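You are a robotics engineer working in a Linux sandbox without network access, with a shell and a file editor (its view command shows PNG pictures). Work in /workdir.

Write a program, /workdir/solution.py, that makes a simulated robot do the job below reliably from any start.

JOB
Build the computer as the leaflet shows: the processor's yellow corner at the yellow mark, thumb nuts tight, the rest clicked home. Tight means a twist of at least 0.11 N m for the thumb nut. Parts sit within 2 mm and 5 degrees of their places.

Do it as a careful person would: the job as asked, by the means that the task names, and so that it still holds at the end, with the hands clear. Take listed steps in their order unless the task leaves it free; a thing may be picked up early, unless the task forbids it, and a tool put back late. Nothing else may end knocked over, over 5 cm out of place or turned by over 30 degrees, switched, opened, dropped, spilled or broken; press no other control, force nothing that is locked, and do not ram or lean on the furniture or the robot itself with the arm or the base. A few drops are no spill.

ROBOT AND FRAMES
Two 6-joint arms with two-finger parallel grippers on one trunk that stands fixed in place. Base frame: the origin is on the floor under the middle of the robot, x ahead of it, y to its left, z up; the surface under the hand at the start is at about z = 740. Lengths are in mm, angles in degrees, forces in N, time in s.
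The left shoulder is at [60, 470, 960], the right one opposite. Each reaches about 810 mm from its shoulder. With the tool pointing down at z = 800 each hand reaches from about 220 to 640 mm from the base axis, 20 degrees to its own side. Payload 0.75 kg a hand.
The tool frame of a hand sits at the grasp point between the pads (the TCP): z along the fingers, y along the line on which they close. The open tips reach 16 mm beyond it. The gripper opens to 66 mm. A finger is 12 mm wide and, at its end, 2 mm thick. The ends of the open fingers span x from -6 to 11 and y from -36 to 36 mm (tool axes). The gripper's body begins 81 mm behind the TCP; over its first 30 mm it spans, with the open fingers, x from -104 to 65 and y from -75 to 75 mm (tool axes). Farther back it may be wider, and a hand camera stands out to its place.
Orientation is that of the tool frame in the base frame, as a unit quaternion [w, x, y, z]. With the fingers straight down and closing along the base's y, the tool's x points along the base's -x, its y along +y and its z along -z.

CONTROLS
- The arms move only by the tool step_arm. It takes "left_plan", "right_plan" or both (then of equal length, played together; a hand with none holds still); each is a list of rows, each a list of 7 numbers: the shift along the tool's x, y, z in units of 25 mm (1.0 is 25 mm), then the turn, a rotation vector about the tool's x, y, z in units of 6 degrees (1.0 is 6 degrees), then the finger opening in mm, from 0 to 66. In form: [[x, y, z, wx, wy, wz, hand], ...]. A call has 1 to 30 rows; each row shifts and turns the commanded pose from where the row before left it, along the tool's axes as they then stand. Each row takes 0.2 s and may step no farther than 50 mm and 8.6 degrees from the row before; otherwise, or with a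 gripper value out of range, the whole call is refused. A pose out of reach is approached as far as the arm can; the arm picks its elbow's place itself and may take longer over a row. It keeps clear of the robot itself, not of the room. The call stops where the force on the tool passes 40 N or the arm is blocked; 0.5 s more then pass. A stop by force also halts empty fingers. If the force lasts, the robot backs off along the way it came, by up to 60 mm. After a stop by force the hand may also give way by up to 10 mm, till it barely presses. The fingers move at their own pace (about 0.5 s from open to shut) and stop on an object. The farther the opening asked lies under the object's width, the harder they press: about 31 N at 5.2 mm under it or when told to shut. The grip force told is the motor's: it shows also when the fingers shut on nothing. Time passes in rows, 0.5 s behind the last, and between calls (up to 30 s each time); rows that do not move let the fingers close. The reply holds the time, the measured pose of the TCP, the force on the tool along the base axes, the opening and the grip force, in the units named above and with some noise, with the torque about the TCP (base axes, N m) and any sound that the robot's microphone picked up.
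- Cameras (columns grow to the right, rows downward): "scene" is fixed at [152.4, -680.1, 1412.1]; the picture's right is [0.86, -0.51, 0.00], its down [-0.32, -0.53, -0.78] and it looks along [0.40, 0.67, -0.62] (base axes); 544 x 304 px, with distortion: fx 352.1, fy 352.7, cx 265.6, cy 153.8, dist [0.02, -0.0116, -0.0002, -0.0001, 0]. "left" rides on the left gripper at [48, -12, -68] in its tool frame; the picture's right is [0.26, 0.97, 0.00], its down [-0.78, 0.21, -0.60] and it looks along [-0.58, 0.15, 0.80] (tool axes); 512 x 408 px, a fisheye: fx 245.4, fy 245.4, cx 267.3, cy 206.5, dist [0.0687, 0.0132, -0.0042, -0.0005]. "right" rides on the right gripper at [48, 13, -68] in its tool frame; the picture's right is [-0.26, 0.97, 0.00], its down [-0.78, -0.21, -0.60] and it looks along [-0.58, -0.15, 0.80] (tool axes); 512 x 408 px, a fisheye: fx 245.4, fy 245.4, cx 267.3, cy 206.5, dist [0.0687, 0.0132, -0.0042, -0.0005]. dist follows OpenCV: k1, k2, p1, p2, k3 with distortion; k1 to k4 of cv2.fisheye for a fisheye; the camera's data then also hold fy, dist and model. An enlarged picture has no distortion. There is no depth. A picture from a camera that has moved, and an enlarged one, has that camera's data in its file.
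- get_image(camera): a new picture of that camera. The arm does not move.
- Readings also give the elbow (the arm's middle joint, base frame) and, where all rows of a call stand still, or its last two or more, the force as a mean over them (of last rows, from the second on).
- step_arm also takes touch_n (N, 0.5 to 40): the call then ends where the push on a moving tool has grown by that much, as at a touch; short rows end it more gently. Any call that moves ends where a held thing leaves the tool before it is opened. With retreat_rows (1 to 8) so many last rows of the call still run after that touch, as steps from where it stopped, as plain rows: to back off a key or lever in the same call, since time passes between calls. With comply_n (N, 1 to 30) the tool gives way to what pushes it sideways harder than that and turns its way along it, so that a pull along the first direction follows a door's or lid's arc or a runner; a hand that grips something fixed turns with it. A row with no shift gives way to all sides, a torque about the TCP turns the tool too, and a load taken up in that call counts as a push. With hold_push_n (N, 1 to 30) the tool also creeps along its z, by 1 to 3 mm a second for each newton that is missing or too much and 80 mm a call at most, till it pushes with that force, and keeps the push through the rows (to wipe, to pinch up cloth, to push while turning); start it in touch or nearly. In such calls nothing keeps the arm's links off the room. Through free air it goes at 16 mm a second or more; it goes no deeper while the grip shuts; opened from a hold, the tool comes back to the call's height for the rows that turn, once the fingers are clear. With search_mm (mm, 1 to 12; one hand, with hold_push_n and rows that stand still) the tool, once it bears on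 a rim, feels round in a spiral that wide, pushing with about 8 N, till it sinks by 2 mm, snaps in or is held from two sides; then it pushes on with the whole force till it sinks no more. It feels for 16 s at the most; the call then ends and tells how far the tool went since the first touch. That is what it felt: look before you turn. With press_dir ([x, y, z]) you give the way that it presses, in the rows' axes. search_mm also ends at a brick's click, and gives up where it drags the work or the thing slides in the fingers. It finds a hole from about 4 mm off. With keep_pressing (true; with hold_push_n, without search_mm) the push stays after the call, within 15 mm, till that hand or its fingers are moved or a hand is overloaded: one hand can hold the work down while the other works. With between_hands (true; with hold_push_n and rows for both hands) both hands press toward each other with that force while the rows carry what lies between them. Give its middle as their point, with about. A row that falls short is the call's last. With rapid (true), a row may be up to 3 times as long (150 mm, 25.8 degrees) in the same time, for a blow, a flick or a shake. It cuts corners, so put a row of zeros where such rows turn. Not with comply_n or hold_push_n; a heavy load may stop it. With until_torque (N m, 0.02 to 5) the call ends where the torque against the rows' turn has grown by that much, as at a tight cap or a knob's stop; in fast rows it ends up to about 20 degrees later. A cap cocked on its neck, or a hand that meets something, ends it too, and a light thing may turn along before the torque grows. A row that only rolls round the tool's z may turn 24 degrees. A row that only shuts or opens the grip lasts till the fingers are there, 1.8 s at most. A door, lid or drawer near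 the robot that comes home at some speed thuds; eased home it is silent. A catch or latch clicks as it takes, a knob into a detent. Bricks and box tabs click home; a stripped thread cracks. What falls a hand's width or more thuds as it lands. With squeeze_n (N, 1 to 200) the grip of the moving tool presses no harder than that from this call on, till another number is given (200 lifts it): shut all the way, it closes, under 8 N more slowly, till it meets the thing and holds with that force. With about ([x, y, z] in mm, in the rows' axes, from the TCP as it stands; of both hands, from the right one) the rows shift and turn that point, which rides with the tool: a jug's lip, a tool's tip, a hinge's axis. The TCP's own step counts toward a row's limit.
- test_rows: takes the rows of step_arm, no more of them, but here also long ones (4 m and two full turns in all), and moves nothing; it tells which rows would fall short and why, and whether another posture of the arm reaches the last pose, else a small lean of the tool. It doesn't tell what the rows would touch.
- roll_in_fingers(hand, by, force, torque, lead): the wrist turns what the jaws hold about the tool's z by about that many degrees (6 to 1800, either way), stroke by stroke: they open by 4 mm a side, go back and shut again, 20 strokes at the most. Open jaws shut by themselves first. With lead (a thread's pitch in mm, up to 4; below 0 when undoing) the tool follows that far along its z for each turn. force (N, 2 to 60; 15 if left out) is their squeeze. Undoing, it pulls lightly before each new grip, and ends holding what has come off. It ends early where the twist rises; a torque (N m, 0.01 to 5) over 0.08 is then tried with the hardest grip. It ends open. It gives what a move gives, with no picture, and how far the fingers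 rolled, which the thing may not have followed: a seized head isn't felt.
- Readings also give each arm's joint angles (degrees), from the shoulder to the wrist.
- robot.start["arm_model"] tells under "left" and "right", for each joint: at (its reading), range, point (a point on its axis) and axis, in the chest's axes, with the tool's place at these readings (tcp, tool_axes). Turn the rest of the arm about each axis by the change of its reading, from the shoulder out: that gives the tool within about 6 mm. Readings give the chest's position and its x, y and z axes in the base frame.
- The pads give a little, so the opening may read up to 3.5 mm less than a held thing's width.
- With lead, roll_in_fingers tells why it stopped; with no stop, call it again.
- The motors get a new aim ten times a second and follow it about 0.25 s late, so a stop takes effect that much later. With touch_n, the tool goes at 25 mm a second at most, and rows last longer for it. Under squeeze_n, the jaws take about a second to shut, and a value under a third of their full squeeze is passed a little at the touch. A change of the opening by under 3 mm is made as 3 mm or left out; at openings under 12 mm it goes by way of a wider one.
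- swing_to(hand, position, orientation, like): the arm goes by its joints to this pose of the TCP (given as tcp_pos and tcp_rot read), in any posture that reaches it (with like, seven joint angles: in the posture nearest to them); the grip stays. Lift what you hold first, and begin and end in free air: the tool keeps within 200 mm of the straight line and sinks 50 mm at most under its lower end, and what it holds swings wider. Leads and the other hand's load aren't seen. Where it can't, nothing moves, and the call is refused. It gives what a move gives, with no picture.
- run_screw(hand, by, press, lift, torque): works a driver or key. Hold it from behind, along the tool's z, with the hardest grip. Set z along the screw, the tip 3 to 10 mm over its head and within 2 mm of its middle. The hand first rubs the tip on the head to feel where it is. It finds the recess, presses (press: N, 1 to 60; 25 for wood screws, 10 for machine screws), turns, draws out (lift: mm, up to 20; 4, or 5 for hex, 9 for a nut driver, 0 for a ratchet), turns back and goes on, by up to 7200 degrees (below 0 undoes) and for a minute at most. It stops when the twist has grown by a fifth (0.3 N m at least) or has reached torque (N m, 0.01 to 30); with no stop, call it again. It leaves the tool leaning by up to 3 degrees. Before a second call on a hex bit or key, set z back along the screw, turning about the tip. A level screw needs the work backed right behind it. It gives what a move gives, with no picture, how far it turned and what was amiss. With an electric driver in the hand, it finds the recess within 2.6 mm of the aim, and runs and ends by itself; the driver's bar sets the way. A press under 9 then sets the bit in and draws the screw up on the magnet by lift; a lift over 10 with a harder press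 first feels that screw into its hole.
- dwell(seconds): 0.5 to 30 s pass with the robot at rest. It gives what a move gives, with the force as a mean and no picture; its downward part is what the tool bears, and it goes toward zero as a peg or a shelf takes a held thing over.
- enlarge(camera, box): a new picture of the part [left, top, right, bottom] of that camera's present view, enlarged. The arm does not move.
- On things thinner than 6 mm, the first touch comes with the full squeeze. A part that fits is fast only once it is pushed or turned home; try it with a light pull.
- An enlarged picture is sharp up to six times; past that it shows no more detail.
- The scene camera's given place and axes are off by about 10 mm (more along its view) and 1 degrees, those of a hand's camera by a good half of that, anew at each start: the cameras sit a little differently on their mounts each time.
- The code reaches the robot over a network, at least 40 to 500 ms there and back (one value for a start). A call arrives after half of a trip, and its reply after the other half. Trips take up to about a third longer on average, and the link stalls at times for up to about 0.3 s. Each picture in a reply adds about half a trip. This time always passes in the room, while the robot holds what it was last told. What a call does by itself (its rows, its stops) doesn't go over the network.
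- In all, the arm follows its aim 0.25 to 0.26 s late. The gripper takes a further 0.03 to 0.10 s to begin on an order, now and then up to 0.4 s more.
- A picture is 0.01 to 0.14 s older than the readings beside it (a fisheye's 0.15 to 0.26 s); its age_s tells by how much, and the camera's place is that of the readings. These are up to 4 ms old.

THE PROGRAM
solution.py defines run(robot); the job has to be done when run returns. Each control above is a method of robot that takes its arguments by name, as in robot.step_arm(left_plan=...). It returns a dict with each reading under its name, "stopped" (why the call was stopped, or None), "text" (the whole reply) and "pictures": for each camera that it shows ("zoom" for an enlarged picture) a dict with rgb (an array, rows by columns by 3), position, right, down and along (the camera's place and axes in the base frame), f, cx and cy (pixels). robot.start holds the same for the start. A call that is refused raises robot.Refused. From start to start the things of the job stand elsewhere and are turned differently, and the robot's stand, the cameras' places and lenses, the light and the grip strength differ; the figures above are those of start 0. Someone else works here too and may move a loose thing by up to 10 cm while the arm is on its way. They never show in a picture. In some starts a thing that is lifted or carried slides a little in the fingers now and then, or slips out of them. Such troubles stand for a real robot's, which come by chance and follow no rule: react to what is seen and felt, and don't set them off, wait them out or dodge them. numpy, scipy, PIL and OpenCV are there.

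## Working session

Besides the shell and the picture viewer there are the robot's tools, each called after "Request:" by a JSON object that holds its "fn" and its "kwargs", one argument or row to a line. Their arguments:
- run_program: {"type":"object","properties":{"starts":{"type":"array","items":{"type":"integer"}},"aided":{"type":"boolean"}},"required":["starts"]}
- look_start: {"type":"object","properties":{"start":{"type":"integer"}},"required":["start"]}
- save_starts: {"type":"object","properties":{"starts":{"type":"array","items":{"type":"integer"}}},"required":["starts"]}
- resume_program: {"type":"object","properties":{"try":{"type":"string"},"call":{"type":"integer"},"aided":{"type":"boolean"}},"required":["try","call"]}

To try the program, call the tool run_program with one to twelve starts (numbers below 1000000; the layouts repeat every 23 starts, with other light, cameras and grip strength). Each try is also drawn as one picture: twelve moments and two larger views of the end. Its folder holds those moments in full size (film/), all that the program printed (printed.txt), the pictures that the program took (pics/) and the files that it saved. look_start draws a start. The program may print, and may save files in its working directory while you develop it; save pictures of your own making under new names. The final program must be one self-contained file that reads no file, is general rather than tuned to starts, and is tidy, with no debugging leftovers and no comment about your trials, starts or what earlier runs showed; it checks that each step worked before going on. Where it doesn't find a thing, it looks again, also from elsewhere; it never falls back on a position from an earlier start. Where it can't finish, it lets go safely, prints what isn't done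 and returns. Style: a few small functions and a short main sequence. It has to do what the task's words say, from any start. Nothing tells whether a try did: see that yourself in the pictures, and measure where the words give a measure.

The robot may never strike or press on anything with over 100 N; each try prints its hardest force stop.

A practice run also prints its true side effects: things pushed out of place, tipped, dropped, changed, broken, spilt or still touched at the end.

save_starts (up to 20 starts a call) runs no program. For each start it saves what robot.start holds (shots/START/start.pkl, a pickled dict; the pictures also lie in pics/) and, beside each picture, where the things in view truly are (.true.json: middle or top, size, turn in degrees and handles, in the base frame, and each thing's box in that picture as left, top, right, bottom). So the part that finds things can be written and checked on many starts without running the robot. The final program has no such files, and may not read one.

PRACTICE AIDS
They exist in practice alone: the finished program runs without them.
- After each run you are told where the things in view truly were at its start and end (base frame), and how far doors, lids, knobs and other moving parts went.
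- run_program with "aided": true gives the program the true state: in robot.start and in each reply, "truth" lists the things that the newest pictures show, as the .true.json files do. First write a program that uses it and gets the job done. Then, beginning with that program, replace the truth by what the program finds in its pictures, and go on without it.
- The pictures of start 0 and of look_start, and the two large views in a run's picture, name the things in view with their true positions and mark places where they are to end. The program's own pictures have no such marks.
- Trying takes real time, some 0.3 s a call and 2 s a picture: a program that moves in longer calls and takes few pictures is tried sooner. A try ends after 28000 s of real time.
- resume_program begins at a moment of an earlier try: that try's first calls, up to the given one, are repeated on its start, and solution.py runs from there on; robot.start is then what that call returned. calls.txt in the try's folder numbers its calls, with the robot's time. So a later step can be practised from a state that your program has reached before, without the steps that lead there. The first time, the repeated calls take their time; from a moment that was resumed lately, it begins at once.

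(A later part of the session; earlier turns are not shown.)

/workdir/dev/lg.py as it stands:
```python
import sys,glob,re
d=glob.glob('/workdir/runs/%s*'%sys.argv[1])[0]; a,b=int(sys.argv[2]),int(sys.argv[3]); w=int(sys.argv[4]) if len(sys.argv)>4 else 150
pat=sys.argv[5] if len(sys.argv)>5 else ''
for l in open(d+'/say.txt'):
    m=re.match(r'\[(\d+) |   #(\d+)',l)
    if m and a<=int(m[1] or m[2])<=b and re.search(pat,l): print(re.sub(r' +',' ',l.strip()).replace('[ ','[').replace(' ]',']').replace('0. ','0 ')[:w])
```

```bash
cd /workdir/dev; cat src/g_plan.py src/h_skills.py
```

```text
# ---------------------------------------------------------------- planning

TIP_SKIN, ROOT_SKIN, PALM_SKIN = Shape(FINGER[:1]).skin(4), Shape(FINGER[1:]).skin(10), PALM.skin(12)
FIXTURES = Shape(BENCH.solids[4:]).skin(6)
BALL = unit([(x, y, z) for x in (-1, 0, 1) for y in (-1, 0, 1) for z in (-1, 0, 1) if x or y or z])


def hand_skin(arm, opening):
    """Points on a hand in the tool frame, and the room that each of them wants."""
    fingers = [(skin + Y * opening / 2) * [1, s, 1] for skin in (TIP_SKIN, ROOT_SKIN) for s in (1, -1)]
    camera = apply(EYES[arm.side], 10.5 * BALL - 11 * Z)
    points = np.vstack(fingers + [camera, PALM_SKIN])
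    return points, np.interp(points[:, 2], [-100, -60, 0], [5, 3.5, 0])


def room(scene, arm, tool, opening, moved=None):
    """The room that a hand has to spare at a pose, with some parts put at other poses."""
    points, wanted = hand_skin(arm, opening)
    points, moved = apply(tool, points), moved or {}
    spare = [(body.distance(points) - wanted).min() for body in (scene.bench, scene.leaflet)]
    for part in scene.parts:
        if part.seen or part in moved:
            free = (Body(part.shape, moved.get(part, part.pose)).distance(points) - wanted).min()
            spare.append(max(free, 0.1 + free / 60) if part.rolls and part not in moved else free)
    return min(spare)


def headroom(scene, arm, tool):
    """The room round a hand and its load on the way somewhere, less what the load needs to swing in the fingers."""
    points, swing = hand_skin(arm, arm.width)[0][::3], 0
    if arm.held:
        points, swing = np.vstack([points, apply(inv(arm.grasp.pose), arm.held.kind.skin)]), 0.2 * arm.held.shape.radius
    points, bodies = apply(tool, points), [scene.bench] + [p for p in scene.parts if p.seen and p is not arm.held]
    return min(scene.leaflet.distance(points).min() + 3 + swing / 2, *(body.distance(points, 30 + swing).min() - swing for body in bodies))


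def gape(grasp):
    """How far to open the fingers round a part."""
    return min(OPEN, grasp.width + 11)


def snug_gape(scene, arm, part, grasp):
    """The opening that leaves the fingers the most room between a part and what stands beside it."""
    tool = shifted(part.pose @ grasp.pose, 2 * Z)
    return max(gape(grasp) - np.arange(6), key=lambda opening: room(scene, arm, tool, opening, {part: part.pose}) + opening / 6)


def reach_cost(arm, tools, spare=0):
    """What it costs to work at one or many poses: infinite out of reach, more near the joints' limits or leaning."""
    margin = np.minimum(arm.margin(tools), arm.margin(shifted(tools, 25 * Z)) + 2)
    lean = np.arccos(np.clip(-tools[..., 2, 2], -1, 1))
    cost = 3 * np.exp((spare - np.maximum(margin, 0)) / 2.5) + 0.25 * lean * (1 + lean ** 2) + arm.dread(tools)
    return np.where(margin > 0, cost, np.inf)


def room_cost(scene, arm, part, pose, grasp):
    spare = np.inf
    for lift, opening in ((0, gape(grasp)), (14, gape(grasp)), (0, grasp.width + 1)):
        moved = {part: pose if opening > grasp.width + 1 else shifted(pose, -999 * Z)}
        spare = min(spare, room(scene, arm, shifted(pose @ grasp.pose, lift * Z), opening, moved))
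        if spare <= 0:
            return np.inf
    return 2 * np.exp(-spare)


def elbow_room(scene, arm, q, other_q=None, links=slice(None)):
    """The room between an arm, or some of its links, and the other arm."""
    other = scene.other(arm)
    balls = other.balls(other.q if other_q is None else other_q)
    return (np.linalg.norm(arm.balls(q)[:, None] - balls, axis=2) - RADII - RADII[:, None])[links].min()


def load_room(arm, q, part, pose):
    """The room between an arm and a part that the other one carries."""
    return (Body(part.shape, pose).distance(arm.balls(q), 90) - RADII).min()


def crowded(scene, arm, q):
    """Whether the other arm is in the way of an arm or its load."""
    other = scene.other(arm)
    return elbow_room(scene, arm, q) < 25 or arm.held and load_room(other, other.q, arm.held, arm.true(q) @ inv(arm.grasp.pose)) < 10


def travel(scene, arm, goal, shoo=True):
    """Carry a hand to a pose, just high enough to clear everything."""
    start = arm.tool
    for height in np.arange(min(start[2, 3], goal[2, 3]), 330, 15):
        high = [shifted(T, Z * max(0, height - T[2, 3])) for T in (start, goal)]
        ends = arm.solve(high[0], arm.q), arm.solve(high[1])
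        count = int(max(np.abs(ends[1] - ends[0]).max() / 7, np.linalg.norm(gap(*high)[:3]) / 30)) + 2
        across = list(np.linspace(*ends, count))
        if all(headroom(scene, arm, arm.true(q)) > 24 and arm.clearance(forward(arm.side, q)) > 10 for q in across):
            break
    up = arm.line(start, high[0], 15)[:-2] if high[0][2, 3] > start[2, 3] + 1 else []
    down = [arm.solve(between(high[1], goal, s), ends[1]) for s in np.linspace(0, 1, int((high[1] - goal)[2, 3] / 15) + 2)]
    say('travel', arm.side, arm.held and arm.held.kind.name, start[2, 3], height, goal[2, 3])
    if shoo and any(crowded(scene, arm, q) for q in up[2:] + across + down):
        park(scene, scene.other(arm))
    if up:
        arm.follow(up)
    arm.regain()
    if min(abs(q[4]) for q in across) < 12:
        for q in across[4::5] + across[-1:]:
            arm.swing(q + arm.slack(q).mean(0))
        across = []
    arm.follow(across + down)


def park(scene, arm):
    travel(scene, arm, arm.berth, shoo=False)


def viewpoint(arm, point, azimuth, tilt, roll, distance):
    """The tool pose from which a hand's camera sees a point just past the fingers."""
    R = aimed(azimuth, tilt, roll) @ rot(18 * Y)
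    return frame(point - distance * aimed(azimuth, tilt)[:, 2] - R @ arm.eye[:3, 3], R)


def visible(scene, camera, points, other, q, without):
    """The share of some points that a camera can see past the other arm, at these joint angles, and the parts."""
    rays, far = unit(points - camera), np.linalg.norm(points - camera, axis=1)
    bodies = other.bodies(q) + [scene.bench, scene.leaflet] + [p for p in scene.parts if p.seen and p not in without]
    balls = other.balls(q)[LINKS_ONLY] - camera
    along = np.clip(rays @ balls.T, 0, far[:, None])
    hidden = ((balls ** 2).sum(1) - 2 * along * (rays @ balls.T) + along ** 2 < RADII[LINKS_ONLY] ** 2).any(1)
    return np.mean((cast(bodies, camera, rays)[0] > far - 1) & ~hidden)


def vantage(scene, arm, part, pose, dislike, trip=()):
    """The cost and pose of a hand's best view of a part at a pose, clear of the other arm's joint angles in `trip`."""
    points, point = apply(pose, part.kind.skin[::max(1, len(part.kind.skin) // 60)]), apply(pose, part.shape.middle)
    other, options = scene.other(arm), []
    for azimuth, tilt, roll, distance in product(range(-180, 180, 15), (12, 25, 38, 50, 60), (0, 180), (170, 220, 280, 340)):
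        tool = viewpoint(arm, point, azimuth, tilt, roll, distance + part.shape.radius / 2)
        if arm.margin(tool) > 4:
            q = arm.solve(tool)
            options.append((distance / 400 + dislike(azimuth, tilt) + np.abs(q - arm.q).max() / 400 + arm.dread(tool), tool, q))
    best = np.inf, None
    for cost, tool, q in sorted(options, key=lambda option: option[0]):
        if (cost < best[0] and all(elbow_room(scene, arm, q, at) > 35 for at in trip) and headroom(scene, arm, tool) > 28
                and (not trip or load_room(arm, q, part, shifted(pose, 50 * Z)) > 25)):
            cost += 3 * (1 - visible(scene, (tool @ arm.eye)[:3, 3], points, other, trip[0] if trip else other.q, [part]))
            best = min(best, (cost, tool), key=lambda option: option[0])
    return best


def approach(scene, part, dislike):
    """Take the free hand that can see a part best to where it does."""
    busy = [arm.q for arm in scene.arms if arm.held]
    views = [(*vantage(scene, arm, part, part.pose, dislike, busy), arm) for arm in scene.arms if not arm.held]
    _, tool, arm = min(views, key=lambda view: view[0])
    if tool is None:
        raise Trouble('no camera gets a view of the %s' % part.kind.name)
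    arm.opening = OPEN
    travel(scene, arm, tool)
    return arm


def watch(scene, arm, part, pose, grasp):
    """Take a free hand to where it sees a part well at a pose, out of the way of the other hand's trip there."""
    other, ends = scene.other(arm), (pose @ grasp.pose, part.pose @ grasp.pose)
    trip = [*(other.solve(T) for T in ends), *np.linspace(*(other.solve(shifted(T, 60 * Z)) for T in ends), 5)]
    closing, steep = heading(ends[0][:3, 1]), 48 if part.shape.radius < 120 else 38

    def dislike(azimuth, tilt):
        aside = np.sin(np.radians(azimuth - closing)) ** 2
        return (0.5 * aside + 2 * aside ** 2) * (0.3 if part.kind.turns is ANY_TURN else 1) + abs(tilt - steep) / 40

    _, post = vantage(scene, arm, part, pose, dislike, trip)
    if post is not None:
        arm.opening = OPEN
        travel(scene, arm, post)
        scene.track_build(arm, 2)
        scene.look(arm, apply(pose, part.shape.middle), part.shape.radius + 25, host=scene.parts[0])


class Rooms:
    """What the lack of room round a part costs for each grasp, worked out only once."""

    def __init__(self, scene, part):
        self.scene, self.part, self.known = scene, part, {}

    def __call__(self, a, pose, grasp):
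        key = a, ((pose @ grasp.pose).round(1) + 0.0).tobytes()
            self.known[key] = room_cost(self.scene, self.scene.arms[a], self.part, pose, grasp)


def cheapest(tables, extra, limit=15):
    """The least cost in each of some tables, and its index; `extra` adds to an index's cost, and is slow to ask."""
    rows, asked = np.array(tables).reshape(len(tables), -1), set()
    while True:
        fresh = set(rows.argmin(1)[rows.min(1) < limit]) - asked
        if not fresh:
            return np.where(rows.min(1) < limit, rows.min(1), np.inf), np.array(np.unravel_index(rows.argmin(1), np.shape(tables[0]))).T
        for k in fresh:
            rows[:, k] += extra(*np.unravel_index(k, np.shape(tables[0])))
        asked |= fresh


class Stop:
    """The ways to hold a part at a pose, with their costs for either hand; a part that is held now has just one."""

    def __init__(self, scene, part, grips, pose=None, force=0):
        holder = scene.holder(part) if pose is None else None
        self.part, self.pose, self.rooms = part, part.pose if pose is None else pose, not holder and Rooms(scene, part)
        if holder:
            self.grips, self.costs = Grips([holder.grasp]), np.where([[arm is holder] for arm in scene.arms], 0, np.inf)
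        else:
            self.grips, self.costs = grips, grips.costs + [reach_cost(arm, self.pose @ grips.tools, force / 10) for arm in scene.arms]

    def room(self, a, g):
        return self.rooms and self.rooms(a, self.pose, self.grips.grasps[g])

    def full_costs(self):
        """The costs with those for room, which take long to work out."""
        return np.array([[cost + self.room(a, g) if cost < 6 else np.inf for g, cost in enumerate(row)]
                         for a, row in enumerate(self.costs)])


class Carry:
    """The best hand and grasp for taking a part from a stop to a pose, or to one that is like it."""

    def __init__(self, scene, start, goal, force=0, limit=15):
        kind, grips, rooms = start.part.kind, start.grips, Rooms(scene, start.part)
        ends = kind.alike(goal)
        costs = np.array([[reach_cost(arm, end @ grips.tools, force / 10) for end in ends] for arm in scene.arms])
        costs += start.costs[:, None] + np.abs(wrap(np.array(kind.turns)))[:, None] / 900
        (self.cost,), ((a, e, g),) = cheapest(
            [costs], lambda a, e, g: start.room(a, g) + (start.room(a, g) < limit and rooms(a, ends[e], grips.grasps[g])), limit)
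        self.arm, self.grasp, self.end = scene.arms[a], grips.grasps[g], ends[e]


def free_spots(scene, part):
    """Some poses in which a part can rest on the near side of the mat, with room round it."""
    kind, rng = part.kind, np.random.default_rng(0)
    points = np.vstack([FIXTURES] + [apply(other.pose, other.kind.skin) for other in scene.parts if other.seen and other is not part])
    points = points[(points[:, 0] < 20) & (points[:, 2] < 45)]
    spots = [frame((x, y, 0), rot(Z * turn)) @ kind.rest for x, y, turn in rng.uniform((-165, -240, 0), (-85, 280, 360), (1500, 3))]
    feet = kind.hull[apply(kind.rest, kind.hull)[:, 2] < 2]
    return [spot for spot in spots if apply(spot, feet)[:, 0].min() > -172
            and kind.shape.distance(apply(inv(spot), points), 8).min() > 6][:300]


def plan_relay(scene, part, goal, force, limit):
    """The first of two carries by way of a free spot on the mat, if they cost less than the limit."""
    usual, spots, start = part.kind.usual, free_spots(scene, part), Stop(scene, part, part.kind.every)
    legs = (start.grips, start.full_costs()), (usual, np.min([Stop(scene, part, usual, end).costs for end in part.kind.alike(goal)], 0))
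    rough = [sum(np.min(costs + [reach_cost(arm, spot @ grips.tools) for arm in scene.arms]) for grips, costs in legs) for spot in spots]
    best = None
    for k in np.argsort(rough)[:25]:
        if rough[k] > limit - (1.5 if best else 0):
            break
        second = Carry(scene, Stop(scene, part, usual, spots[k]), goal, force, limit)
        first = Carry(scene, start, spots[k], 0, limit - second.cost) if second.cost < limit else second
        if first.cost + second.cost < limit:
            limit, best = first.cost + second.cost, first
    return best


MEETINGS = np.array([frame(at, aimed(*turn)) for at in ((280, 0, 140), (340, 0, 170))
                     for turn in product(range(0, 360, 20), range(10, 90, 15), range(0, 360, 20))])
STAND_OFF = 110


def hands_room(*hands):
    """The room between two hands on one part, each given with its grasp, while either of them draws back."""
    spare = 30
    for (arm, grasp), (other, held) in permutations(hands):
        points, wanted = hand_skin(arm, gape(grasp))
        tree = cKDTree(apply(held.pose, np.vstack([hand_skin(other, width)[0] for width in (held.width, gape(held))])))
        for distance in (0, 20, 45, 75):
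            if spare > -3:
                apart, _ = tree.query(apply(backed(grasp.pose, distance), points), distance_upper_bound=35)
                spare = min(spare, (apart - 2.4 * wanted - 4).min())
    return spare


def plan_meeting(scene, giver, held, grasp):
    """The cost and the giver's pose of the best place in the air for the other hand to take a part over."""
    arms = giver, scene.other(giver)
    tools = shifted(MEETINGS, (arms[0].shoulder + arms[1].shoulder) * [0.5, 0.5, 0])
    tools = tools[giver.margin(tools) > 5]
    poses = tools, tools @ inv(held.pose) @ grasp.pose
    costs = sum(reach_cost(arm, T, 4) + reach_cost(arm, backed(T, STAND_OFF)) / 4 for arm, T in zip(arms, poses))
    for k in np.argsort(costs)[:min(8, np.sum(costs < 8))]:
        joints = [arm.solve(T[k]) for arm, T in zip(arms, poses)]
< truncated lines 291-338 >
...ULDER[arm.side][1]), []
    for x, y, azimuth, tilt, roll in SURVEY:
        travel(scene, arm, viewpoint(arm, np.array([x, y * side, 0]), azimuth * side, tilt, roll * side, 300))
        shots += scene.look(arm)
        snap('survey', shots[-1:]); say(arm.errors[:11], arm.margin(arm.tool))
    return shots


def survey(scene):
    return [shot for arm in scene.arms for shot in tour(scene, arm)]


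def take_stock(scene, shots):
    """Check which parts are where the kit keeps them, and search the shots for the others."""
    for part in scene.parts[1:]:
        part.seen = spot(scene, part, shots, anywhere=False)
    for part in scene.parts[1:]:
        if not part.seen:
            spot(scene, part, shots)


def study(scene, part):
    """Measure a part from two sides, starting from a rough idea of its place; tells whether it is there."""
    shots, rays = [], []
    for _ in range(4):
        arm = approach(scene, part, lambda azimuth, tilt: abs(tilt - 30) / 60
                       + sum(max(0, 2 - angle(ray, aimed(azimuth, tilt)[:, 2]) / 25) for ray in rays))
        before = part.middle
        shots += scene.look(arm, part.middle, part.shape.radius + 15)
        snap('study', shots[-2:])
        if not spot(scene, part, shots):
            return False
        rays = rays * bool(np.linalg.norm(part.middle - before) < 15) + [unit(part.middle - shots[-1].pose[:3, 3])]
        if len(rays) > 1 and (part.kind.rest is not None or np.abs(gap(part.pose, part.rested)).max() > 5):
            reconsider(scene, part, shots[-4:])
        fit = trace(scene, part, shots[-4:])
        say('study', fit.score, part.middle, part.pose[:3, 2], heading(part.pose[:3, 0]))
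        if len(rays) > 1 and fit.score > 0.55:
            return True
    return fit.good


def find(scene, part):
    """Find a loose part where it was last seen, or else anywhere on the bench."""
    if part.seen and study(scene, part):
        return
    part.seen = False
    if not (spot(scene, part, survey(scene)) and study(scene, part)):
        part.seen = False
        raise Trouble('the %s is not to be seen' % part.kind.name)


def find_build(scene):
    """See where the plate has got to after it may have been pushed far."""
    arm = approach(scene, scene.parts[0], lambda azimuth, tilt: tilt / 60)
    if not any(scene.track_build(arm, spread) for spread in (6, 15, 35)):
        raise Trouble('the plate is not to be seen')
    scene.track_build(arm, 2)


def close_in(scene, arm, part, grasp, way, spread):
    """Bring the open fingers round a part from 45 mm off along a way, with a look at each stage."""
    for distance, doubt in ((20, np.diag(spread) ** 2), (0, np.diag(np.add(spread, 0.3) / 3) ** 2)):
        shots = scene.look(arm, part.middle, part.shape.radius, without=[part])
        fit, _ = scene.measure(part, shots, doubt)
        say('pick look', fit.score, fit.change); snap('pick', shots)
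        if fit.score < 0.3 or (distance and not spot(scene, part, shots[:1], anywhere=False)):
            part.sure = False
            raise Trouble('the %s is not where it was' % part.kind.name)
        arm.move(shifted(part.pose @ grasp.pose, distance * way), 6)


def grab(arm, tool, width):
    arm.settle(shifted(tool, 0.4 * Z), within=(1.0, 0.9, 1.0), tries=8)
    say('at grasp', gap(arm.tool, tool))
    if np.linalg.norm(arm.miss(tool, PINCH)) > 3.5:
        raise Trouble('something is in the way of the fingers')
    arm.grip(0)
    say('gripped', arm.width, gap(arm.tool, tool), arm.force)
    if not width - 4.5 < arm.width < width + 4:
        raise Trouble('the fingers did not close as they should')


def pick(scene, arm, part, grasp):
    """Grip a part and lift it, unless it is held already."""
    if not arm.held:
        arm.opening = snug_gape(scene, arm, part, grasp)
        say('gape', arm.opening - grasp.width)
        travel(scene, arm, shifted(part.pose @ grasp.pose, 45 * Z))
        close_in(scene, arm, part, grasp, Z, [3, 3, 0.5, 0.7, 0.7, 3])
        part.rested, part.sure = part.pose, False
        grab(arm, part.pose @ grasp.pose, grasp.width)
        arm.hold(part, grasp)
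        arm.move(shifted(arm.tool, 25 * Z), 5)


def check_hold(scene, arm):
    scene.measure_held(arm, scene.look(arm, arm.held.middle, arm.held.shape.radius + 12))


def withdraw(scene, arm):
    """Draw an open hand back from its meeting with the other one."""
    arm.move(backed(arm.tool, STAND_OFF), 8)
    arm.meeting = False
    park(scene, arm)


def hand_over(scene, part, giver, held, grasp, meeting):
    """Take a part up with one hand and pass it to the other one in the air."""
    taker = scene.other(giver)
    say('HAND OVER', giver.side, untwist(held.pose), untwist(grasp.pose), untwist(meeting))
    pick(scene, giver, part, held)
    park(scene, taker)
    travel(scene, giver, meeting)
    check_hold(scene, giver)
    tool = part.pose @ grasp.pose
    if hands_room((giver, giver.grasp), (taker, grasp)) < -2 or taker.margin(tool) < 0:
        raise Trouble('the %s has slid in the fingers' % part.kind.name)
    taker.opening = gape(grasp)
    travel(scene, taker, backed(tool, STAND_OFF), shoo=False)
    taker.meeting = True
    scene.measure(part, scene.look(taker, part.middle, part.shape.radius + 12), np.diag([4, 4, 4, 2, 2, 2]) ** 2)
    taker.move(backed(part.pose @ grasp.pose, 45), 8)
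    close_in(scene, taker, part, grasp, -tool[:3, 2], [2.5, 2.5, 2.5, 1.5, 1.5, 1.5])
    grab(taker, part.pose @ grasp.pose, grasp.width)
    taker.hold(part, grasp)
    giver.held, giver.meeting, taker.meeting = None, True, False
    giver.grip(gape(held))
    withdraw(scene, giver)
    check_hold(scene, taker)


def foot(arm):
    """Where the held part's foot is in the tool frame."""
    return inv(arm.grasp.pose)[:3, 3]


def sight(scene, arm, goal, host):
    """Measure the held part against what it goes into, with both cameras."""
    part = arm.held
    point, radius = (part.middle + goal[:3, 3]) / 2, part.shape.radius + 12
    own = scene.look(arm, point, radius, host=host if len(scene.build()) > 1 else None)
    good = scene.measure_held(arm, own, scene.look(scene.other(arm), point, radius, host=host))
    if not any(eye.located for eye in scene.arms):
        raise Trouble('the %s is not where it was' % host.kind.name)
    say('sight', good, [eye.located for eye in scene.arms], gap(part.pose, goal), gap(arm.grasp.pose @ frame(PINCH), arm.grasp.meant @ frame(PINCH)))
    return good


def align(scene, arm, goal, host, height):
    """Bring the held part to some height over its goal, by sight."""
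    askew = np.clip(40 / arm.held.shape.radius, 0.4, 1.2)
    for _ in range(4):
        sight(scene, arm, goal, host)
        hover, end = shifted(arm.held.like(goal), height * Z), arm.held.like(goal) @ arm.grasp.pose
        if arm.margin(end) < -1 or room(scene, arm, end, arm.width, {arm.held: frame(-999 * Z)}) < -2.5:
            raise Trouble('the %s has slid too far in the fingers' % arm.held.kind.name)
        miss = gap(arm.held.pose, hover)
        if np.hypot(*miss[:2]) < 1.5 and -2 < miss[2] < 3 and np.abs(miss[3:]).max() < askew:
            return
        if np.linalg.norm(miss[:3]) > 5:
            arm.move(shifted(hover, 1.5 * Z) @ arm.grasp.pose, 4)
        arm.settle(hover @ arm.grasp.pose, foot(arm), (1, 1.5, 0.8 * askew), 4)
        say(' settled', gap(arm.held.pose, hover))


def lodged(part, goal, seat):
    """Whether a part is so far into its seat that it can stand there alone."""
    *aside, height = gap(part.pose, goal)[:3]
    return -2.5 < height < seat.inside and np.hypot(*aside) < (2 if height < 1.5 else 1)


def click_home(arm, point, most):
    for push in range(8, most + 1, 6):
        if not arm.clicked:
            arm.press(point, -push * Z)
            say('press', push, apply(arm.tool, point), arm.force, arm.width, arm.q[1])
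    return arm.clicked


def insert(scene, arm, seat, goal, host):
    """Peck the held part into its seat, with a fresh look now and then."""
    part, rng = arm.held, np.random.default_rng()
    arm.clicked, rim = False, seat.entry
    for peck in range(16):
        if peck % 4 == 0:
            align(scene, arm, goal, host, rim + 5)
            goal = part.like(goal)
        aim = shifted(goal, np.r_[rng.normal(size=2) * min(0.07 * peck, 0.9), 0])
        left = arm.lower(aim @ arm.grasp.pose, foot(arm), rim)
        say('peck', peck, gap(part.pose, goal), arm.force)
        if left < seat.inside + 1 or arm.clicked:
            if click_home(arm, foot(arm), seat.force):
                return
            arm.press(foot(arm), -4 * Z)
            if sight(scene, arm, goal, host) and lodged(part, goal, seat):
                return
        arm.relax(foot(arm))
        rim = seat.entry if peck % 4 == 3 or left > seat.entry - 3 else max(left, min(seat.entry, 5))
        arm.move(shifted(goal, (rim + (5 if rim == seat.entry else 3)) * Z) @ arm.grasp.pose, 4, free=rim == seat.entry)
    raise Trouble('the %s does not go into its place' % part.kind.name)


def push_home(scene, part, seat, host):
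    """Click a part home with shut fingertips on its top."""
    top = apply(part.pose, [0, 0, part.kind.top])
    options = []
    for arm, azimuth, tilt, roll in product(scene.arms, range(-180, 180, 15), range(0, 46, 15), (0, 180)):
        R = aimed(azimuth, tilt, roll)
        tip = np.array([2.8 - 4.5 * np.sign(R[2, 0]) * (tilt > 0), 0, 15.5])
        tool = frame(top - R @ tip, R)
        options.append((reach_cost(arm, tool, 4) + tilt / 120, arm, tool, tip))
    for cost, arm, tool, tip in sorted(options, key=lambda option: option[0]):
        if cost < np.inf and room(scene, arm, shifted(tool, -4 * Z), 0, {part: shifted(part.pose, -8 * Z)}) > 1:
            break
    else:
        raise Trouble('no finger reaches the %s' % part.kind.name)
    say('push', arm.side, cost, angle(tool[:3, 2], -Z))
    arm.opening, arm.clicked = 0, False
    travel(scene, arm, shifted(tool, 15 * Z))
    scene.look(arm, top, 40, host=host)
    arm.settle(shifted(tool, 6 * Z), tip, (1, 2, 2))
    arm.lower(shifted(tool, -2 * Z), tip, 2)
    clicked = click_home(arm, tip, seat.force + 6)
    arm.relax(tip)
    arm.move(shifted(arm.tool, 30 * Z), 5)
    return clicked


def release(arm):
    arm.relax(foot(arm))
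    arm.held = None
    arm.grip(gape(arm.grasp))
    arm.move(shifted(arm.tool, 30 * Z), 5)


def inspect(scene, arm, part, host):
    """Measure a part that has been let go, with both cameras."""
    prior, good = np.diag([1.5, 1.5, 2, 2, 2, 2]) ** 2, False
    for eye in (scene.other(arm), arm):
        shots = scene.look(eye, part.middle, part.shape.radius + 10, host=host)
        fit, prior = scene.measure(part, shots, prior)
        good |= fit.good
        snap('inspect %.2f' % fit.score, shots)
    return good


def set_down(scene, arm, pose):
    """Put the held part down on the mat, or back into its holder."""
    part, rng = arm.held, np.random.default_rng()
    rim = 0 if part.kind.rest is not None and part.kind.name != 'thumb nut' else 8
    travel(scene, arm, shifted(pose, (rim + 28) * Z) @ arm.grasp.pose)
    for peck in range(10):
        check_hold(scene, arm)
        aim = shifted(pose, np.r_[rng.normal(size=2) * 0.15 * peck, -3])
        arm.move(shifted(aim, (rim + 14) * Z) @ arm.grasp.pose, 4)
        arm.settle(shifted(aim, (rim + 12) * Z) @ arm.grasp.pose, foot(arm), (1.5, 1.5, 1.2), 4)
        left = arm.lower(aim @ arm.grasp.pose, foot(arm), rim + 3)
        say('set down', peck, left, gap(part.pose, pose))
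        if left < 6:
            break
        arm.relax(foot(arm))
        arm.move(shifted(arm.tool, 6 * Z), 4)
    release(arm)
    part.pose = pose
    part.level()


def lay_back(scene, arm):
    """Lower the hand to where it took its part up, so that the ground rights a part that has swung in the fingers."""
    part, tool = arm.held, arm.held.rested @ arm.grasp.meant
    high = shifted(tool, part.shape.radius * Z)
    if min(arm.margin(tool), arm.margin(high), room(scene, arm, tool, arm.width, {part: frame(-999 * Z)})) < 0:
        raise Trouble('there is no place for the %s' % part.kind.name)
    travel(scene, arm, high)
    arm.lower(tool, PINCH, 0)
    release(arm)
    part.pose = part.rested


def put_away(scene, arm):
    """Put the held part down at the best place that its grasp allows."""
    part, start = arm.held, Stop(scene, arm.held, None)
    places = [part.rested] + ([part.home] if part.kind.rest is None else free_spots(scene, part)[:40])
    carry = min((Carry(scene, start, place) for place in places), key=lambda option: option.cost)
    if carry.cost < np.inf:
        set_down(scene, arm, carry.end)
    else:
        lay_back(scene, arm)


def prepare(scene, seat, part):
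    """The carry that takes a part to its seat, after any changes of hand or grasp that are needed."""
    for _ in range(4):
        goal = scene.goal(seat)
        carry = Carry(scene, Stop(scene, part, part.kind.usual), goal, seat.force)
        relay = carry.cost > 4 and part.kind.rest is not None and plan_relay(scene, part, goal, seat.force, min(carry.cost - 1.5, 15))
        if relay:
            say('RELAY', carry.cost, relay.cost, relay.arm.side, untwist(relay.end))
            pick(scene, relay.arm, part, relay.grasp)
            set_down(scene, relay.arm, relay.end)
        elif carry.cost < np.inf:
            return carry
        elif change := plan_hand_over(scene, part, goal, seat.force):
            hand_over(scene, part, *change)
        elif scene.holder(part):
            put_away(scene, scene.holder(part))
        else:
            break
        if not scene.holder(part):
            find(scene, part)
    part.sure = False
    raise Trouble('no hand can take the %s to its place' % part.kind.name)


def install(scene, seat, part):
    """Fetch a part and put it into its seat, while the other hand's camera watches."""
    host, carry = scene.named(seat.host)[0], prepare(scene, seat, part)
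    arm, watcher, grasp, place = carry.arm, scene.other(carry.arm), carry.grasp, inv(host.pose) @ carry.end
    say('INSTALL', part.kind.name, arm.side, carry.cost, untwist(grasp.pose), angle(grasp.pose[:3, 2], -Z), arm.margin(carry.end @ grasp.pose))
    for _ in range(2):
        watch(scene, watcher, part, shifted(host.pose @ place, (seat.entry + 5) * Z), grasp)
        post = watcher.q
        pick(scene, arm, part, grasp)
        travel(scene, arm, shifted(host.pose @ place, (seat.entry + 24) * Z) @ arm.grasp.pose)
        if np.abs(watcher.q - post).max() < 5:
            break
    insert(scene, arm, seat, host.pose @ place, host)
    part.clicked = arm.clicked
    release(arm)
    part.pose = part.like(scene.goal(seat))
    good = inspect(scene, arm, part, host)
    say('DONE', part.kind.name, good, arm.clicked, gap(part.pose, part.like(scene.goal(seat))))
    if not good and not part.clicked:
        raise Trouble('the %s is not to be seen in its place' % part.kind.name)
```

```bash
cd /workdir/dev; cat src/k_main.py src/j_drag.py
```

```text
# ---------------------------------------------------------------- the job

def free_hand(scene, arm):
    """Draw a hand clear; it keeps a part that it holds, unless that has clicked home."""
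    if arm.held and arm.clicked:
        arm.held.clicked, arm.held = True, None
    if not arm.held and arm.opening == 0 and arm.width > 2:
        arm.grip(arm.width + 11)
    arm.regain()
    if arm.meeting:
        withdraw(scene, arm)
    elif arm.tool[2, 3] < 120:
        arm.move(shifted(arm.tool, 35 * Z), 5)


def recover(scene, trouble):
    """Free both hands, note where they met with trouble, and look where the plate is."""
    print('Trouble:', trouble)
    say('TROUBLE', trouble); snap('trouble')
    for arm in scene.arms:
        arm.mishaps.append(arm.tool)
    for _ in range(4):
        try:
            for arm in scene.arms:
                free_hand(scene, arm)
            for arm in scene.arms:
                if arm.held:
                    check_hold(scene, arm)
            return find_build(scene)
        except Trouble as more:
            print('Trouble:', more)
            say('TROUBLE2', more)


def let_go(scene):
    """Put down what is still held, and take both hands out of the way."""
    for arm, _ in product(scene.arms, range(3)):
        try:
            if arm.held:
                put_away(scene, arm)
        except Trouble as trouble:
            recover(scene, trouble)
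    for arm in scene.arms:
        with suppress(Trouble):
            if arm.held:
                arm.lower(shifted(arm.tool, (16 - arm.tool[2, 3]) * Z), PINCH, 0)
                release(arm)
        with suppress(Trouble):
            park(scene, arm)


def choose(scene, steps):
    """Of the parts that fit the first of these steps, the one that leaves the easiest ones for the later steps."""
    seats = [seat for seat in steps if seat.name == steps[0].name]
    parts = [part for part in scene.named(steps[0].name) if not part.fitted]
    starts = [Stop(scene, part, part.kind.usual) for part in parts if len(parts) > 1]
    most = 15 if parts[0].kind.rest is None else 6
    costs = {(seat, start.part): min(Carry(scene, start, scene.goal(seat), seat.force, most).cost, most) if start.part.seen else most + 3
             for seat in seats for start in starts}
    return min(permutations(parts), key=lambda order: sum(
        costs.get(pair, 0) * (1.1 if pair[0] is steps[0] else 1) for pair in zip(seats, order)))[0]


def misfit(part, goal):
    """How far a part's foot is beside and above a goal, and how far the corners are off for its lean."""
    goal = part.like(goal)
    *aside, height = gap(part.pose, goal)[:3]
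    return np.hypot(*aside), height, np.linalg.norm(gap(part.pose, goal)[3:])


def in_seat(scene, seat, part):
    """Whether a part is in its seat, but for a last push or turn."""
    aside, height, lean = misfit(part, scene.goal(seat))
    if part.kind.name == 'thumb nut':
        return aside < 4.5 and -RUN - 3 < height < seat.inside + 1.5 and lean < 10
    if seat.force:
        return part.clicked or (aside < 2.5 and -2.5 < height < seat.inside + 1 and lean < 8)
    return aside < 2 and -2.5 < height < 1.6 and lean < 3.5


def secure(scene, seat, part):
    """Tighten a part or click it home, and check that it is."""
    host, goal = scene.named(seat.host)[0], part.like(scene.goal(seat))
    if part.kind.name == 'thumb nut':
        goal = shifted(goal, -RUN * Z)
        arm, tight, left = screw(scene, part, goal, np.clip(misfit(part, goal)[1] + 1.5, 0, RUN), host)
        scene.track_build(scene.other(arm), 3)
        part.pose = goal = shifted(part.like(scene.goal(seat)), -RUN * Z)
        seen = inspect(scene, arm, part, host)
        say('screwed', tight, left, seen, misfit(part, goal))
        if not (tight and left < 0.8 or seen and misfit(part, goal)[1] < (2.5 if tight else 1.5)):
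            raise Trouble('the thumb nut is not down')
    elif seat.force and not part.clicked and not push_home(scene, part, seat, host):
        raise Trouble('the %s does not click' % part.kind.name)
    part.pose, part.sure, part.fitted = goal, True, True


def fit_part(scene, seat, part):
    """Go on with a step from whatever is there, till its part is fast in its seat."""
    if not part.sure and not scene.holder(part):
        find(scene, part)
    if scene.holder(part) or not in_seat(scene, seat, part):
        install(scene, seat, part)
    if not in_seat(scene, seat, part):
        raise Trouble('the %s does not sit right' % seat.name)
    secure(scene, seat, part)


def attempt(scene, action, *arguments):
    """Try something several times, with a recovery after each trouble; tells whether it worked."""
    for arm in scene.arms:
        arm.mishaps = []
    for _ in range(8):
        try:
            action(scene, *arguments)
            return True
        except Trouble as trouble:
            recover(scene, trouble)
    return False


def look_round(scene):
    """Check each camera's place on its hand against several backgrounds, and see where the parts are."""
    for arm in scene.arms:
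        before = arm.eye
        scene.calibrate_eye(arm, tour(scene, arm))
        if np.linalg.norm(gap(arm.eye, before)[:3]) > 2:
            arm.doubt = FIRST_DOUBT
    take_stock(scene, survey(scene))


def teeters(scene, nut):
    """Whether a nut leans on the mat's edge by no more than the rim of its tip."""
    near = nut.seen and nut.rolls and nut.middle[0] < MAT_EDGE - 5 and study(scene, nut)
    say('edge nut', near, nut.pose[:3, 3], nut.pose[:3, 2])
    return near and nut.pose[0, 3] < MAT_EDGE and nut.pose[2, 2] < -0.02


def save_nut(scene, nut):
    """Move a nut that is about to roll off the table onto the mat."""
    if scene.holder(nut) or teeters(scene, nut):
        start, spots = Stop(scene, nut, nut.kind.every), [spot for spot in free_spots(scene, nut) if spot[0, 3] < -130]
        carry = min((Carry(scene, start, spot) for spot in spots[:20]), key=lambda option: option.cost)
        say('SAVE', carry.cost, carry.arm.side, untwist(carry.end), untwist(carry.grasp.pose))
        if carry.cost < np.inf:
            pick(scene, carry.arm, nut, carry.grasp)
            set_down(scene, carry.arm, carry.end)
        elif scene.holder(nut):
            put_away(scene, scene.holder(nut))


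def do_step(scene, index):
    """Do one of the leaflet's steps; the plate is drawn within reach before each stage of the build."""
    if index in STAGES:
        bring_within_reach(scene, *STAGES[index])
    return attempt(scene, fit_part, STEPS[index], choose(scene, STEPS[index:]))


def run(robot):
    scene, done = Scene(robot), 0
    begin(scene)
    if attempt(scene, look_round) and all(attempt(scene, save_nut, nut) for nut in scene.named('thumb nut')):
        while done < len(STEPS) and do_step(scene, done):
            done += 1
    let_go(scene)
    print('Not fitted: ' + ', '.join(seat.name for seat in STEPS[done:]) if STEPS[done:] else 'The computer is built.')


# ---------------------------------------------------------------- drawing the plate within reach

RUB_RADIUS, LEEWAY = 130, 38
# By the first step of each stage of the build: its steps, and how far the plate may be from its first place meanwhile.
STAGES = {1: (STEPS[1:9], 100), 9: (STEPS[9:], LEEWAY)}


def strayed(pose):
    return np.linalg.norm(apply(pose, PLATE.middle) - PLATE.middle)


def plate_poses(scene, limit):
    """The poses within a distance from its first place to which the plate can slide without meeting anything."""
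    plate = scene.parts[0]
    points = np.vstack([FIXTURES] + [apply(part.pose, part.kind.skin) for part in scene.parts if part.seen and not part.fitted])
    points = points[(points[:, 2] < 30) & (np.abs(points[:, 1] - 25) < 250)]
    poses = [turned(frame((x, y, 0)), Z * turn, PLATE.middle + [x, y, 0])
             for turn, x, y in product(range(-6, 19, 6), range(-44, 1, 4), range(-34, 77, 10))]
    return [pose for pose in poses if strayed(pose) <= limit
            and all(PLATE.distance(apply(inv(between(plate.pose, pose, share)), points), 4).min() > 3 for share in (1, 0.6))]


def handle_costs(scene, pose):
    """What it costs to draw the plate to a pose with each hand and grasp: the pull has to turn it as wanted."""
    plate, grips = scene.parts[0], scene.parts[0].kind.usual
    shift, turn = apply(pose, PLATE.middle) - plate.middle, np.radians(gap(pose, plate.pose)[5])
    levers = (plate.pose @ grips.tools @ [*PINCH, 1])[:, :3] - plate.middle
    way = np.hypot(np.linalg.norm(shift), RUB_RADIUS * turn) + 1e-6
    awry = (RUB_RADIUS ** 2 * turn - np.cross(levers, shift)[:, 2]) / way
    knob = np.array([grasp.width > 20 for grasp in grips.grasps])
    rolls = knob * (0.3 + 3 * (1 - ((plate.pose @ grips.tools)[:, :3, 1] @ unit(shift)) ** 2))
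    return np.array([(reach_cost(arm, plate.pose @ grips.tools) + reach_cost(arm, pose @ grips.tools)) / 2
                     + (awry / 40) ** 2 + rolls + np.linalg.norm(shift) / 150 + abs(turn) * 2 for arm in scene.arms])


def prospects(scene, steps, poses):
    """What some steps will cost with the plate at each of some poses."""
    plate, before, total = scene.parts[0], {}, 0
    for seat in steps:
        part = next(part for part in scene.named(seat.name) if not part.fitted and part not in before)
        kind, grips, rooms, ends = part.kind, part.kind.usual, Rooms(scene, part), part.kind.alike(scene.goal(seat))
        if kind.turns is ANY_TURN:
            ends, fetch = ends[:1], 0
        else:
            fetch = np.minimum(Stop(scene, part, grips).full_costs(), grips.costs + (5 if kind.rest is None else 1.5))[:, None]
        tools = ends[:, None] @ grips.tools
        tables = [fetch + np.array([reach_cost(arm, pose @ inv(plate.pose) @ tools.reshape(-1, 4, 4), seat.force / 10)
                                    .reshape(len(ends), -1) for arm in scene.arms]) for pose in poses]
        costs = np.minimum(cheapest(tables, lambda a, e, g: rooms(a, ends[e], grips.grasps[g]), 9)[0], 9)
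        total = total + costs + np.maximum(costs - 3, 0)
        before[part], part.pose = part.pose, ends[0]
    for part, pose in before.items():
        part.pose = pose
    return total


def plan_drag(scene, steps, limit):
    """The hand, grasp and new pose of the plate that make some steps easiest, if the gain is worth a drag."""
    plate, poses = scene.parts[0], plate_poses(scene, limit)
    start = Stop(scene, plate, plate.kind.usual)
    costs, how = cheapest([handle_costs(scene, pose) for pose in poses], start.room, 4)
    poses, how, costs = np.array(poses)[costs < 4], how[costs < 4], costs[costs < 4]
    now, *then = prospects(scene, steps, [plate.pose, *poses]) + [1.5 * (strayed(pose) > LEEWAY) for pose in (plate.pose, *poses)]
    if len(poses) and (strayed(plate.pose) > limit + 6 or min(then + costs) < now - 2):
        best = np.argmin(then + costs)
        say('DRAG', now, then[best], costs[best], apply(poses[best], PLATE.middle) - PLATE.middle, rotvec(poses[best])[2], how[best][0], apply(start.grips.tools[how[best][1]], PINCH))
        return scene.arms[how[best][0]], start.grips.grasps[how[best][1]], poses[best]


def haul(arm, build, goal):
    """Drag the build by what the fingers hold; while it stays behind, the pull grows and takes up more of its weight."""
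    start, poses = arm.tool, [part.pose for part in build]
    way = arm.miss(goal, PINCH) * [1, 1, 0]
    pull = 5 * unit(way)
    for _ in range(50):
        left, effort = arm.miss(goal, PINCH) @ unit(way), np.linalg.norm(pull)
        if left < 3 or effort > 19:
            break
        ahead = between(start, goal, np.clip(1 - (left - 9) / np.linalg.norm(way), 0.1, 1))
        q, force = arm.solve(ahead, arm.q), min(effort, 11.5) * unit(pull) + np.clip(2 * effort - 14, 0, 14) * Z
        arm.send([q + arm.slack(q).mean(0) + arm.bear(PINCH, force, q)] * 2)
        pull += 0.13 * arm.miss(ahead, PINCH) * [1, 1, 0]
        shift = (apply(arm.tool, PINCH) - apply(start, PINCH)) * [1, 1, 0]
        for part, pose in zip(build, poses):
            part.pose = shifted(turned(pose, gap(arm.tool, start)[5] * Z, apply(start, PINCH)), shift)
        say('haul', gap(goal, arm.tool), force, arm.force, arm.width)
    arm.relax(PINCH)


def drag(scene, arm, grasp, pose):
    """Draw the plate over the mat, and see where it has got to."""
    plate = scene.parts[0]
    arm.opening = snug_gape(scene, arm, plate, grasp)
    travel(scene, arm, shifted(plate.pose @ grasp.pose, 35 * Z))
    scene.look(arm, apply(plate.pose @ grasp.pose, PINCH), 50, host=plate)
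    arm.move(plate.pose @ grasp.pose, 6)
    grab(arm, plate.pose @ grasp.pose, grasp.width)
    haul(arm, scene.build(), pose @ inv(plate.pose) @ arm.tool)
    arm.grip(gape(grasp))
    arm.move(shifted(arm.tool, 35 * Z), 6)
    find_build(scene)


def bring_within_reach(scene, steps, limit):
    for _ in range(4):
        plan = plan_drag(scene, steps, limit)
        if not plan:
            return
        try:
            drag(scene, *plan)
        except Trouble as trouble:
            recover(scene, trouble)
```

```bash
cd /workdir/dev; python lg.py 059_start481 520 700 200 | head -150
```

```text
[520 1277s] start [0.39 -0.42 -0.16]
[521 1282s] [3.53 2.46 1.49] [0.05 -0.1 0.03] [-8.6 4. 3.4] 16.2
[523 1288s] start [0.43 1.31 1.69]
[524 1294s] [3.85 1.76 3.04] [0.03 -0.1 0.] [-7.1 4.7 2.6] 16.5
[526 1300s] start [0.8 -1.23 0.44]
[527 1306s] [3.73 2.29 1.59] [0.02 -0.03 0.04] [-7.9 3.6 1.7] 16.2
[529 1312s] start [-0.38 1.53 2.15]
[531 1318s] [4.46 1.43 2.77] [0.11 0.05 0.03] [-7. 3.1 1.6] 16.2
[533 1325s] start [-0.97 -0.62 -1.42]
[534 1330s] [3.5 3.52 -0.17] [0.05 -0.09 0.03] [-6. 1.6 1.8] 16.2
[536 1336s] start [-0.25 0.33 -0.88]
[537 1342s] [3.73 3.66 0.79] [0.11 -0.06 0.08] [-5.1 2.1 2.] 16.2
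[539 1348s] start [-0.28 0.81 2.23]
[540 1354s] [4.69 2.46 3.75] [-0.09 -0.05 0.02] [-9.7 5. 1.9] 16.5
[542 1360s] start [1. -1.44 -1.73]
[543 1365s] [4.32 3.2 -0.09] [0.14 0.09 0.05] [-12.6 6.7 5.6] 16.2
[545 1371s] start [-0.35 0.02 -0.38]
[546 1377s] [4.85 3.57 1.23] [0.06 -0.06 0.02] [-5.8 1.9 1.] 16.2
[548 1383s] start [0.15 0.24 0.17]
[549 1388s] [5.38 3.64 1.99] [0.1 -0.08 0.03] [-5.9 2.7 1.1] 16.2
[551 1394s] start [-0.16 -0.29 -0.87]
[552 1400s] [4.61 5.23 0.48] [-0.01 0.01 0.14] [-2.6 0.4 1.3] 16.2
[554 1406s] start [0.79 0.32 0.63]
[555 1411s] [4.73 5.15 1.92] [0.04 -0.09 0.25] [-3.7 0.1 1.3] 15.9
[557 1417s] start [1.23 -1.04 -0.34]
[558 1422s] [3.73 6.17 0.32] [-0.05 -0.13 0.21] [-3.5 -0.6 0.1] 16.2
[560 1429s] start [-0.39 0.18 1.09]
[561 1434s] [4.03 5.48 2.03] [0.05 0.05 0.2] [-3.8 1.2 -0.4] 16.2
[563 1440s] start [0.22 1.43 -0.82]
[564 1446s] [3.76 5.66 0.46] [0.02 0.01 0.2] [-4.2 0.3 0.7] 16.2
[568 1451s] locate right 11 True 1.3 0.66 421 0.41
[568 1451s] build 0.84 [-0.22 0.64 0.02 -0 -0.01 0.38] [13.87 27.96 0 0 0 5.93]
[571 1453s] locate right 3 False 1.3 0.89 39 0.39
[571 1453s] locate right 3 False 3 0.86 30 1.52
[571 1453s] locate right 14 True 1.3 0.67 457 0.34
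[571 1453s] locate right 1 False 1.3 0.77 32 0.1
[574 1456s] locate left 3 True 1.3 0.72 501 17.95
[574 1456s] locate left 1 True 1.3 0.57 134 1.05
[574 1456s] screwed True -0.26 True (np.float64(0.46411769737347724), np.float64(-0.20700509683465285), np.float64(0.6644899461190157))
[574 1456s] STEP 2 True wall 1476 cpu 220
[575 1459s] checkpoint s2
[575 1459s] hand-over plan 20
[575 1459s] TROUBLE no hand can take the processor to its place
[578 1479s] travel right None 234.29 198.76 198.76
[582 1488s] locate right 10 True 1.3 0.92 515 1.04
[582 1488s] build 0.77 [-2.94 -1.19 -0.44 -0.03 -0 0.56] [11.11 26.49 0 0 0 6.48]
[584 1491s] locate right 10 True 1.3 0.91 512 0.21
[584 1491s] build 0.77 [-0.16 -0.04 -0.31 -0.01 -0 0.04] [11.01 26.51 0 0 0 6.52]
[584 1491s] travel right None 199.18 104.17 104.17
[589 1498s] locate right 14 True 1.3 0.55 271 2.17
[589 1498s] locate right 14 True 1.3 0.54 292 1.23
[589 1498s] spot processor 0.49
[589 1498s] study 0.67 [-114.65 210.06 11.88] [0.02 0.01 1.] 0.3
[589 1498s] travel left None 141.92 233.48 113.48
[595 1513s] locate left 14 True 1.3 0.64 515 2.73
[595 1513s] locate left 14 True 1.3 0.64 527 2.21
[595 1513s] spot processor 0.49
[595 1513s] reconsider [1.25 1.23 1.09 1.08 1.08 0.6] [1. 1. 1. 1. 1. -1.]
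[595 1513s] reconsider [1.25 1.23 1.09 1.08 1.08 0.59] [1. 1. 1. 1. 1. -1.]
[595 1513s] study 0.64 [-114.6 209.78 12.64] [0 0.01 1.] 0.19
[595 1513s] hand-over plan 20
[595 1513s] TROUBLE no hand can take the processor to its place
[599 1551s] travel right None 133.1 133.1 198.76
[603 1560s] locate right 10 True 1.3 0.89 502 0.61
[603 1560s] build 0.76 [0.12 -0.31 -0.71 -0.08 -0.04 -0.06] [11.23 26.49 0 0 0 6.45]
[605 1562s] locate right 10 True 1.3 0.89 506 0.23
[605 1562s] build 0.75 [-0.35 -0.05 -0.38 -0.04 -0.03 0.05] [10.98 26.5 0 0 0 6.49]
[605 1562s] travel left None 143.98 123.32 123.32
[610 1570s] locate left 14 True 1.3 0.69 610 0.63
[610 1570s] locate left 14 True 1.3 0.69 608 1.14
[610 1570s] spot processor 0.47
[610 1570s] study 0.7 [-112.19 211.89 18.23] [-0.1 0.03 0.99] 1.17
[610 1570s] travel left None 121.93 110.65 110.65
[615 1578s] locate left 14 True 1.3 0.69 965 3.24
[615 1578s] locate left 14 True 1.3 0.69 978 1.12
[615 1578s] spot processor 0.24
[615 1578s] reconsider [1.19 1.17 1.02 1.01 1.01 0.47] [1. 1. 1. 1. 1. -1.]
[615 1578s] reconsider [1.19 1.17 1.02 1.01 1.01 0.42] [1. 1. 1. 1. 1. -1.]
[615 1578s] study 0.59 [-114.7 210.05 12.34] [0 -0 1.] 0.11
[615 1578s] hand-over plan 20
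[615 1578s] TROUBLE no hand can take the processor to its place
[618 1610s] travel right None 206.93 206.93 247.66
[622 1616s] locate right 10 True 1.3 0.72 403 0.89
[622 1616s] build 0.75 [0.2 -0.08 -0.05 -0 -0.03 -0.01] [11.17 26.43 0 0 0 6.48]
[624 1619s] locate right 10 True 1.3 0.73 406 0.44
[624 1619s] build 0.76 [0.04 0.16 0.03 -0.02 -0.05 0.04] [11.2 26.54 0 0 0 6.51]
[624 1619s] travel left None 145.89 104.75 104.75
[629 1625s] locate left 14 True 1.3 0.78 614 2.62
[629 1625s] locate left 14 True 1.3 0.76 636 0.6
[629 1625s] spot processor 0.47
[629 1625s] study 0.61 [-114.51 210.07 11.74] [0 0 1.] -0.05
[629 1625s] travel left None 103.36 103.36 113.34
[634 1635s] locate left 14 True 1.3 0.7 806 2.85
[634 1635s] locate left 14 True 1.3 0.67 827 1.47
[634 1635s] spot processor 0.49
[634 1635s] reconsider [1.3 1.28 1.11 1.09 1.1 0.57] [1. 1. 1. 1. 1. -1.]
[634 1635s] reconsider [1.3 1.28 1.11 1.1 1.1 0.61] [1. 1. 1. 1. 1. -1.]
[634 1635s] study 0.66 [-114.7 209.74 12.52] [0.01 0.01 1.] -0.02
[634 1635s] hand-over plan 20
[634 1635s] TROUBLE no hand can take the processor to its place
[637 1663s] travel left None 152.66 152.66 199.12
[637 1663s] travel right None 253.99 231.48 231.48
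[644 1682s] locate left 10 True 1.3 0.77 440 0.61
[644 1682s] build 0.77 [0.22 0.37 0.1 0.01 -0.01 0.12] [11.41 26.78 0 0 0 6.63]
[646 1684s] locate left 10 True 1.3 0.79 440 0.17
[646 1684s] build 0.76 [0.01 -0.06 0.18 0.03 -0.03 -0.03] [11.41 26.7 0 0 0 6.61]
[646 1684s] travel left None 197.75 123.2 123.2
[651 1690s] locate left 14 True 1.3 0.72 193 2.37
[651 1690s] locate left 14 True 1.3 0.7 200 1.13
[651 1690s] spot processor 0.5
[651 1690s] study 0.7 [-114.82 210.16 11.82] [0.03 0.01 1.] 0.18
[651 1690s] travel right None 231.53 112.99 112.99
[651 1690s] travel left None 122.06 122.06 231.97
[659 1713s] locate right 14 True 1.3 0.61 579 0.82
[659 1713s] locate right 14 True 1.3 0.56 604 0.51
[659 1713s] spot processor 0.46
[659 1713s] reconsider [1.25 1.23 1.09 1.05 1.03 0.4] [1. 1. 1. 1. 1. -1.]
[659 1713s] reconsider [1.25 1.23 1.09 1.05 1.03 0.46] [1. 1. 1. 1. 1. -1.]
[659 1713s] study 0.62 [-114.11 209.57 13.58] [0.02 0.02 1.] -0.06
[659 1713s] hand-over plan 20
[659 1713s] TROUBLE no hand can take the processor to its place
[662 1740s] travel left None 230.77 199.12 199.12
[662 1740s] travel right None 143.65 143.65 231.48
[668 1755s] locate left 10 True 1.3 0.78 277 1.08
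[668 1755s] build 0.8 [0.03 0.2 -0.91 0.04 0.13 -0.02] [11.69 26.79 0 0 0 6.57]
[670 1758s] locate left 10 True 1.3 0.81 286 0.76
[670 1758s] build 0.8 [-0.31 0.31 -0.92 0.04 0.14 0.06] [11.63 26.93 0 0 0 6.6]
[670 1758s] travel left None 199.5 124.26 124.26
[675 1764s] locate left 14 True 1.3 0.66 218 3.55
[675 1764s] locate left 14 True 1.3 0.69 264 2.69
[675 1764s] spot processor 0.5
[675 1764s] study 0.68 [-114.6 210.03 12.67] [0.02 0.01 1.] 0.38
[675 1764s] travel left None 122.03 105.08 105.08
[680 1773s] locate left 14 True 1.3 0.69 391 4.19
[680 1773s] locate left 14 True 1.3 0.69 413 1.99
[680 1773s] spot processor 0.53
[680 1773s] reconsider [1.4 1.38 1.19 1.17 1.16 0.68] [1. 1. 1. 1. 1. -1.]
[680 1773s] reconsider [1.4 1.38 1.19 1.17 1.16 0.48] [1. 1. 1. 1. 1. -1.]
[680 1773s] study 0.72 [-114.57 210.02 12.91] [0.01 -0 1.] 0.24
[680 1773s] hand-over plan 20
[680 1773s] TROUBLE no hand can take the processor to its place
[683 1801s] travel left None 141.35 141.35 199.12
[687 1808s] locate left 10 True 1.3 0.78 274 0.93
[687 1808s] build 0.79 [-0.19 0.31 -1. 0.05 0.15 0.08] [11.73 27.03 0 0 0 6.66]
[689 1811s] locate left 10 True 1.3 0.79 273 0.4
[689 1811s] build 0.8 [-0.26 0.21 -1.18 0.06 0.16 0.02] [11.77 27.08 0 0 0 6.67]
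[689 1811s] travel left None 195.58 123.59 123.59
[694 1817s] locate left 14 True 1.3 0.65 227 3.71
[694 1817s] locate left 14 True 1.3 0.66 258 2.44
[694 1817s] spot processor 0.51Exception ignored on flushing sys.stdout:
BrokenPipeError: [Errno 32] Broken pipe
```

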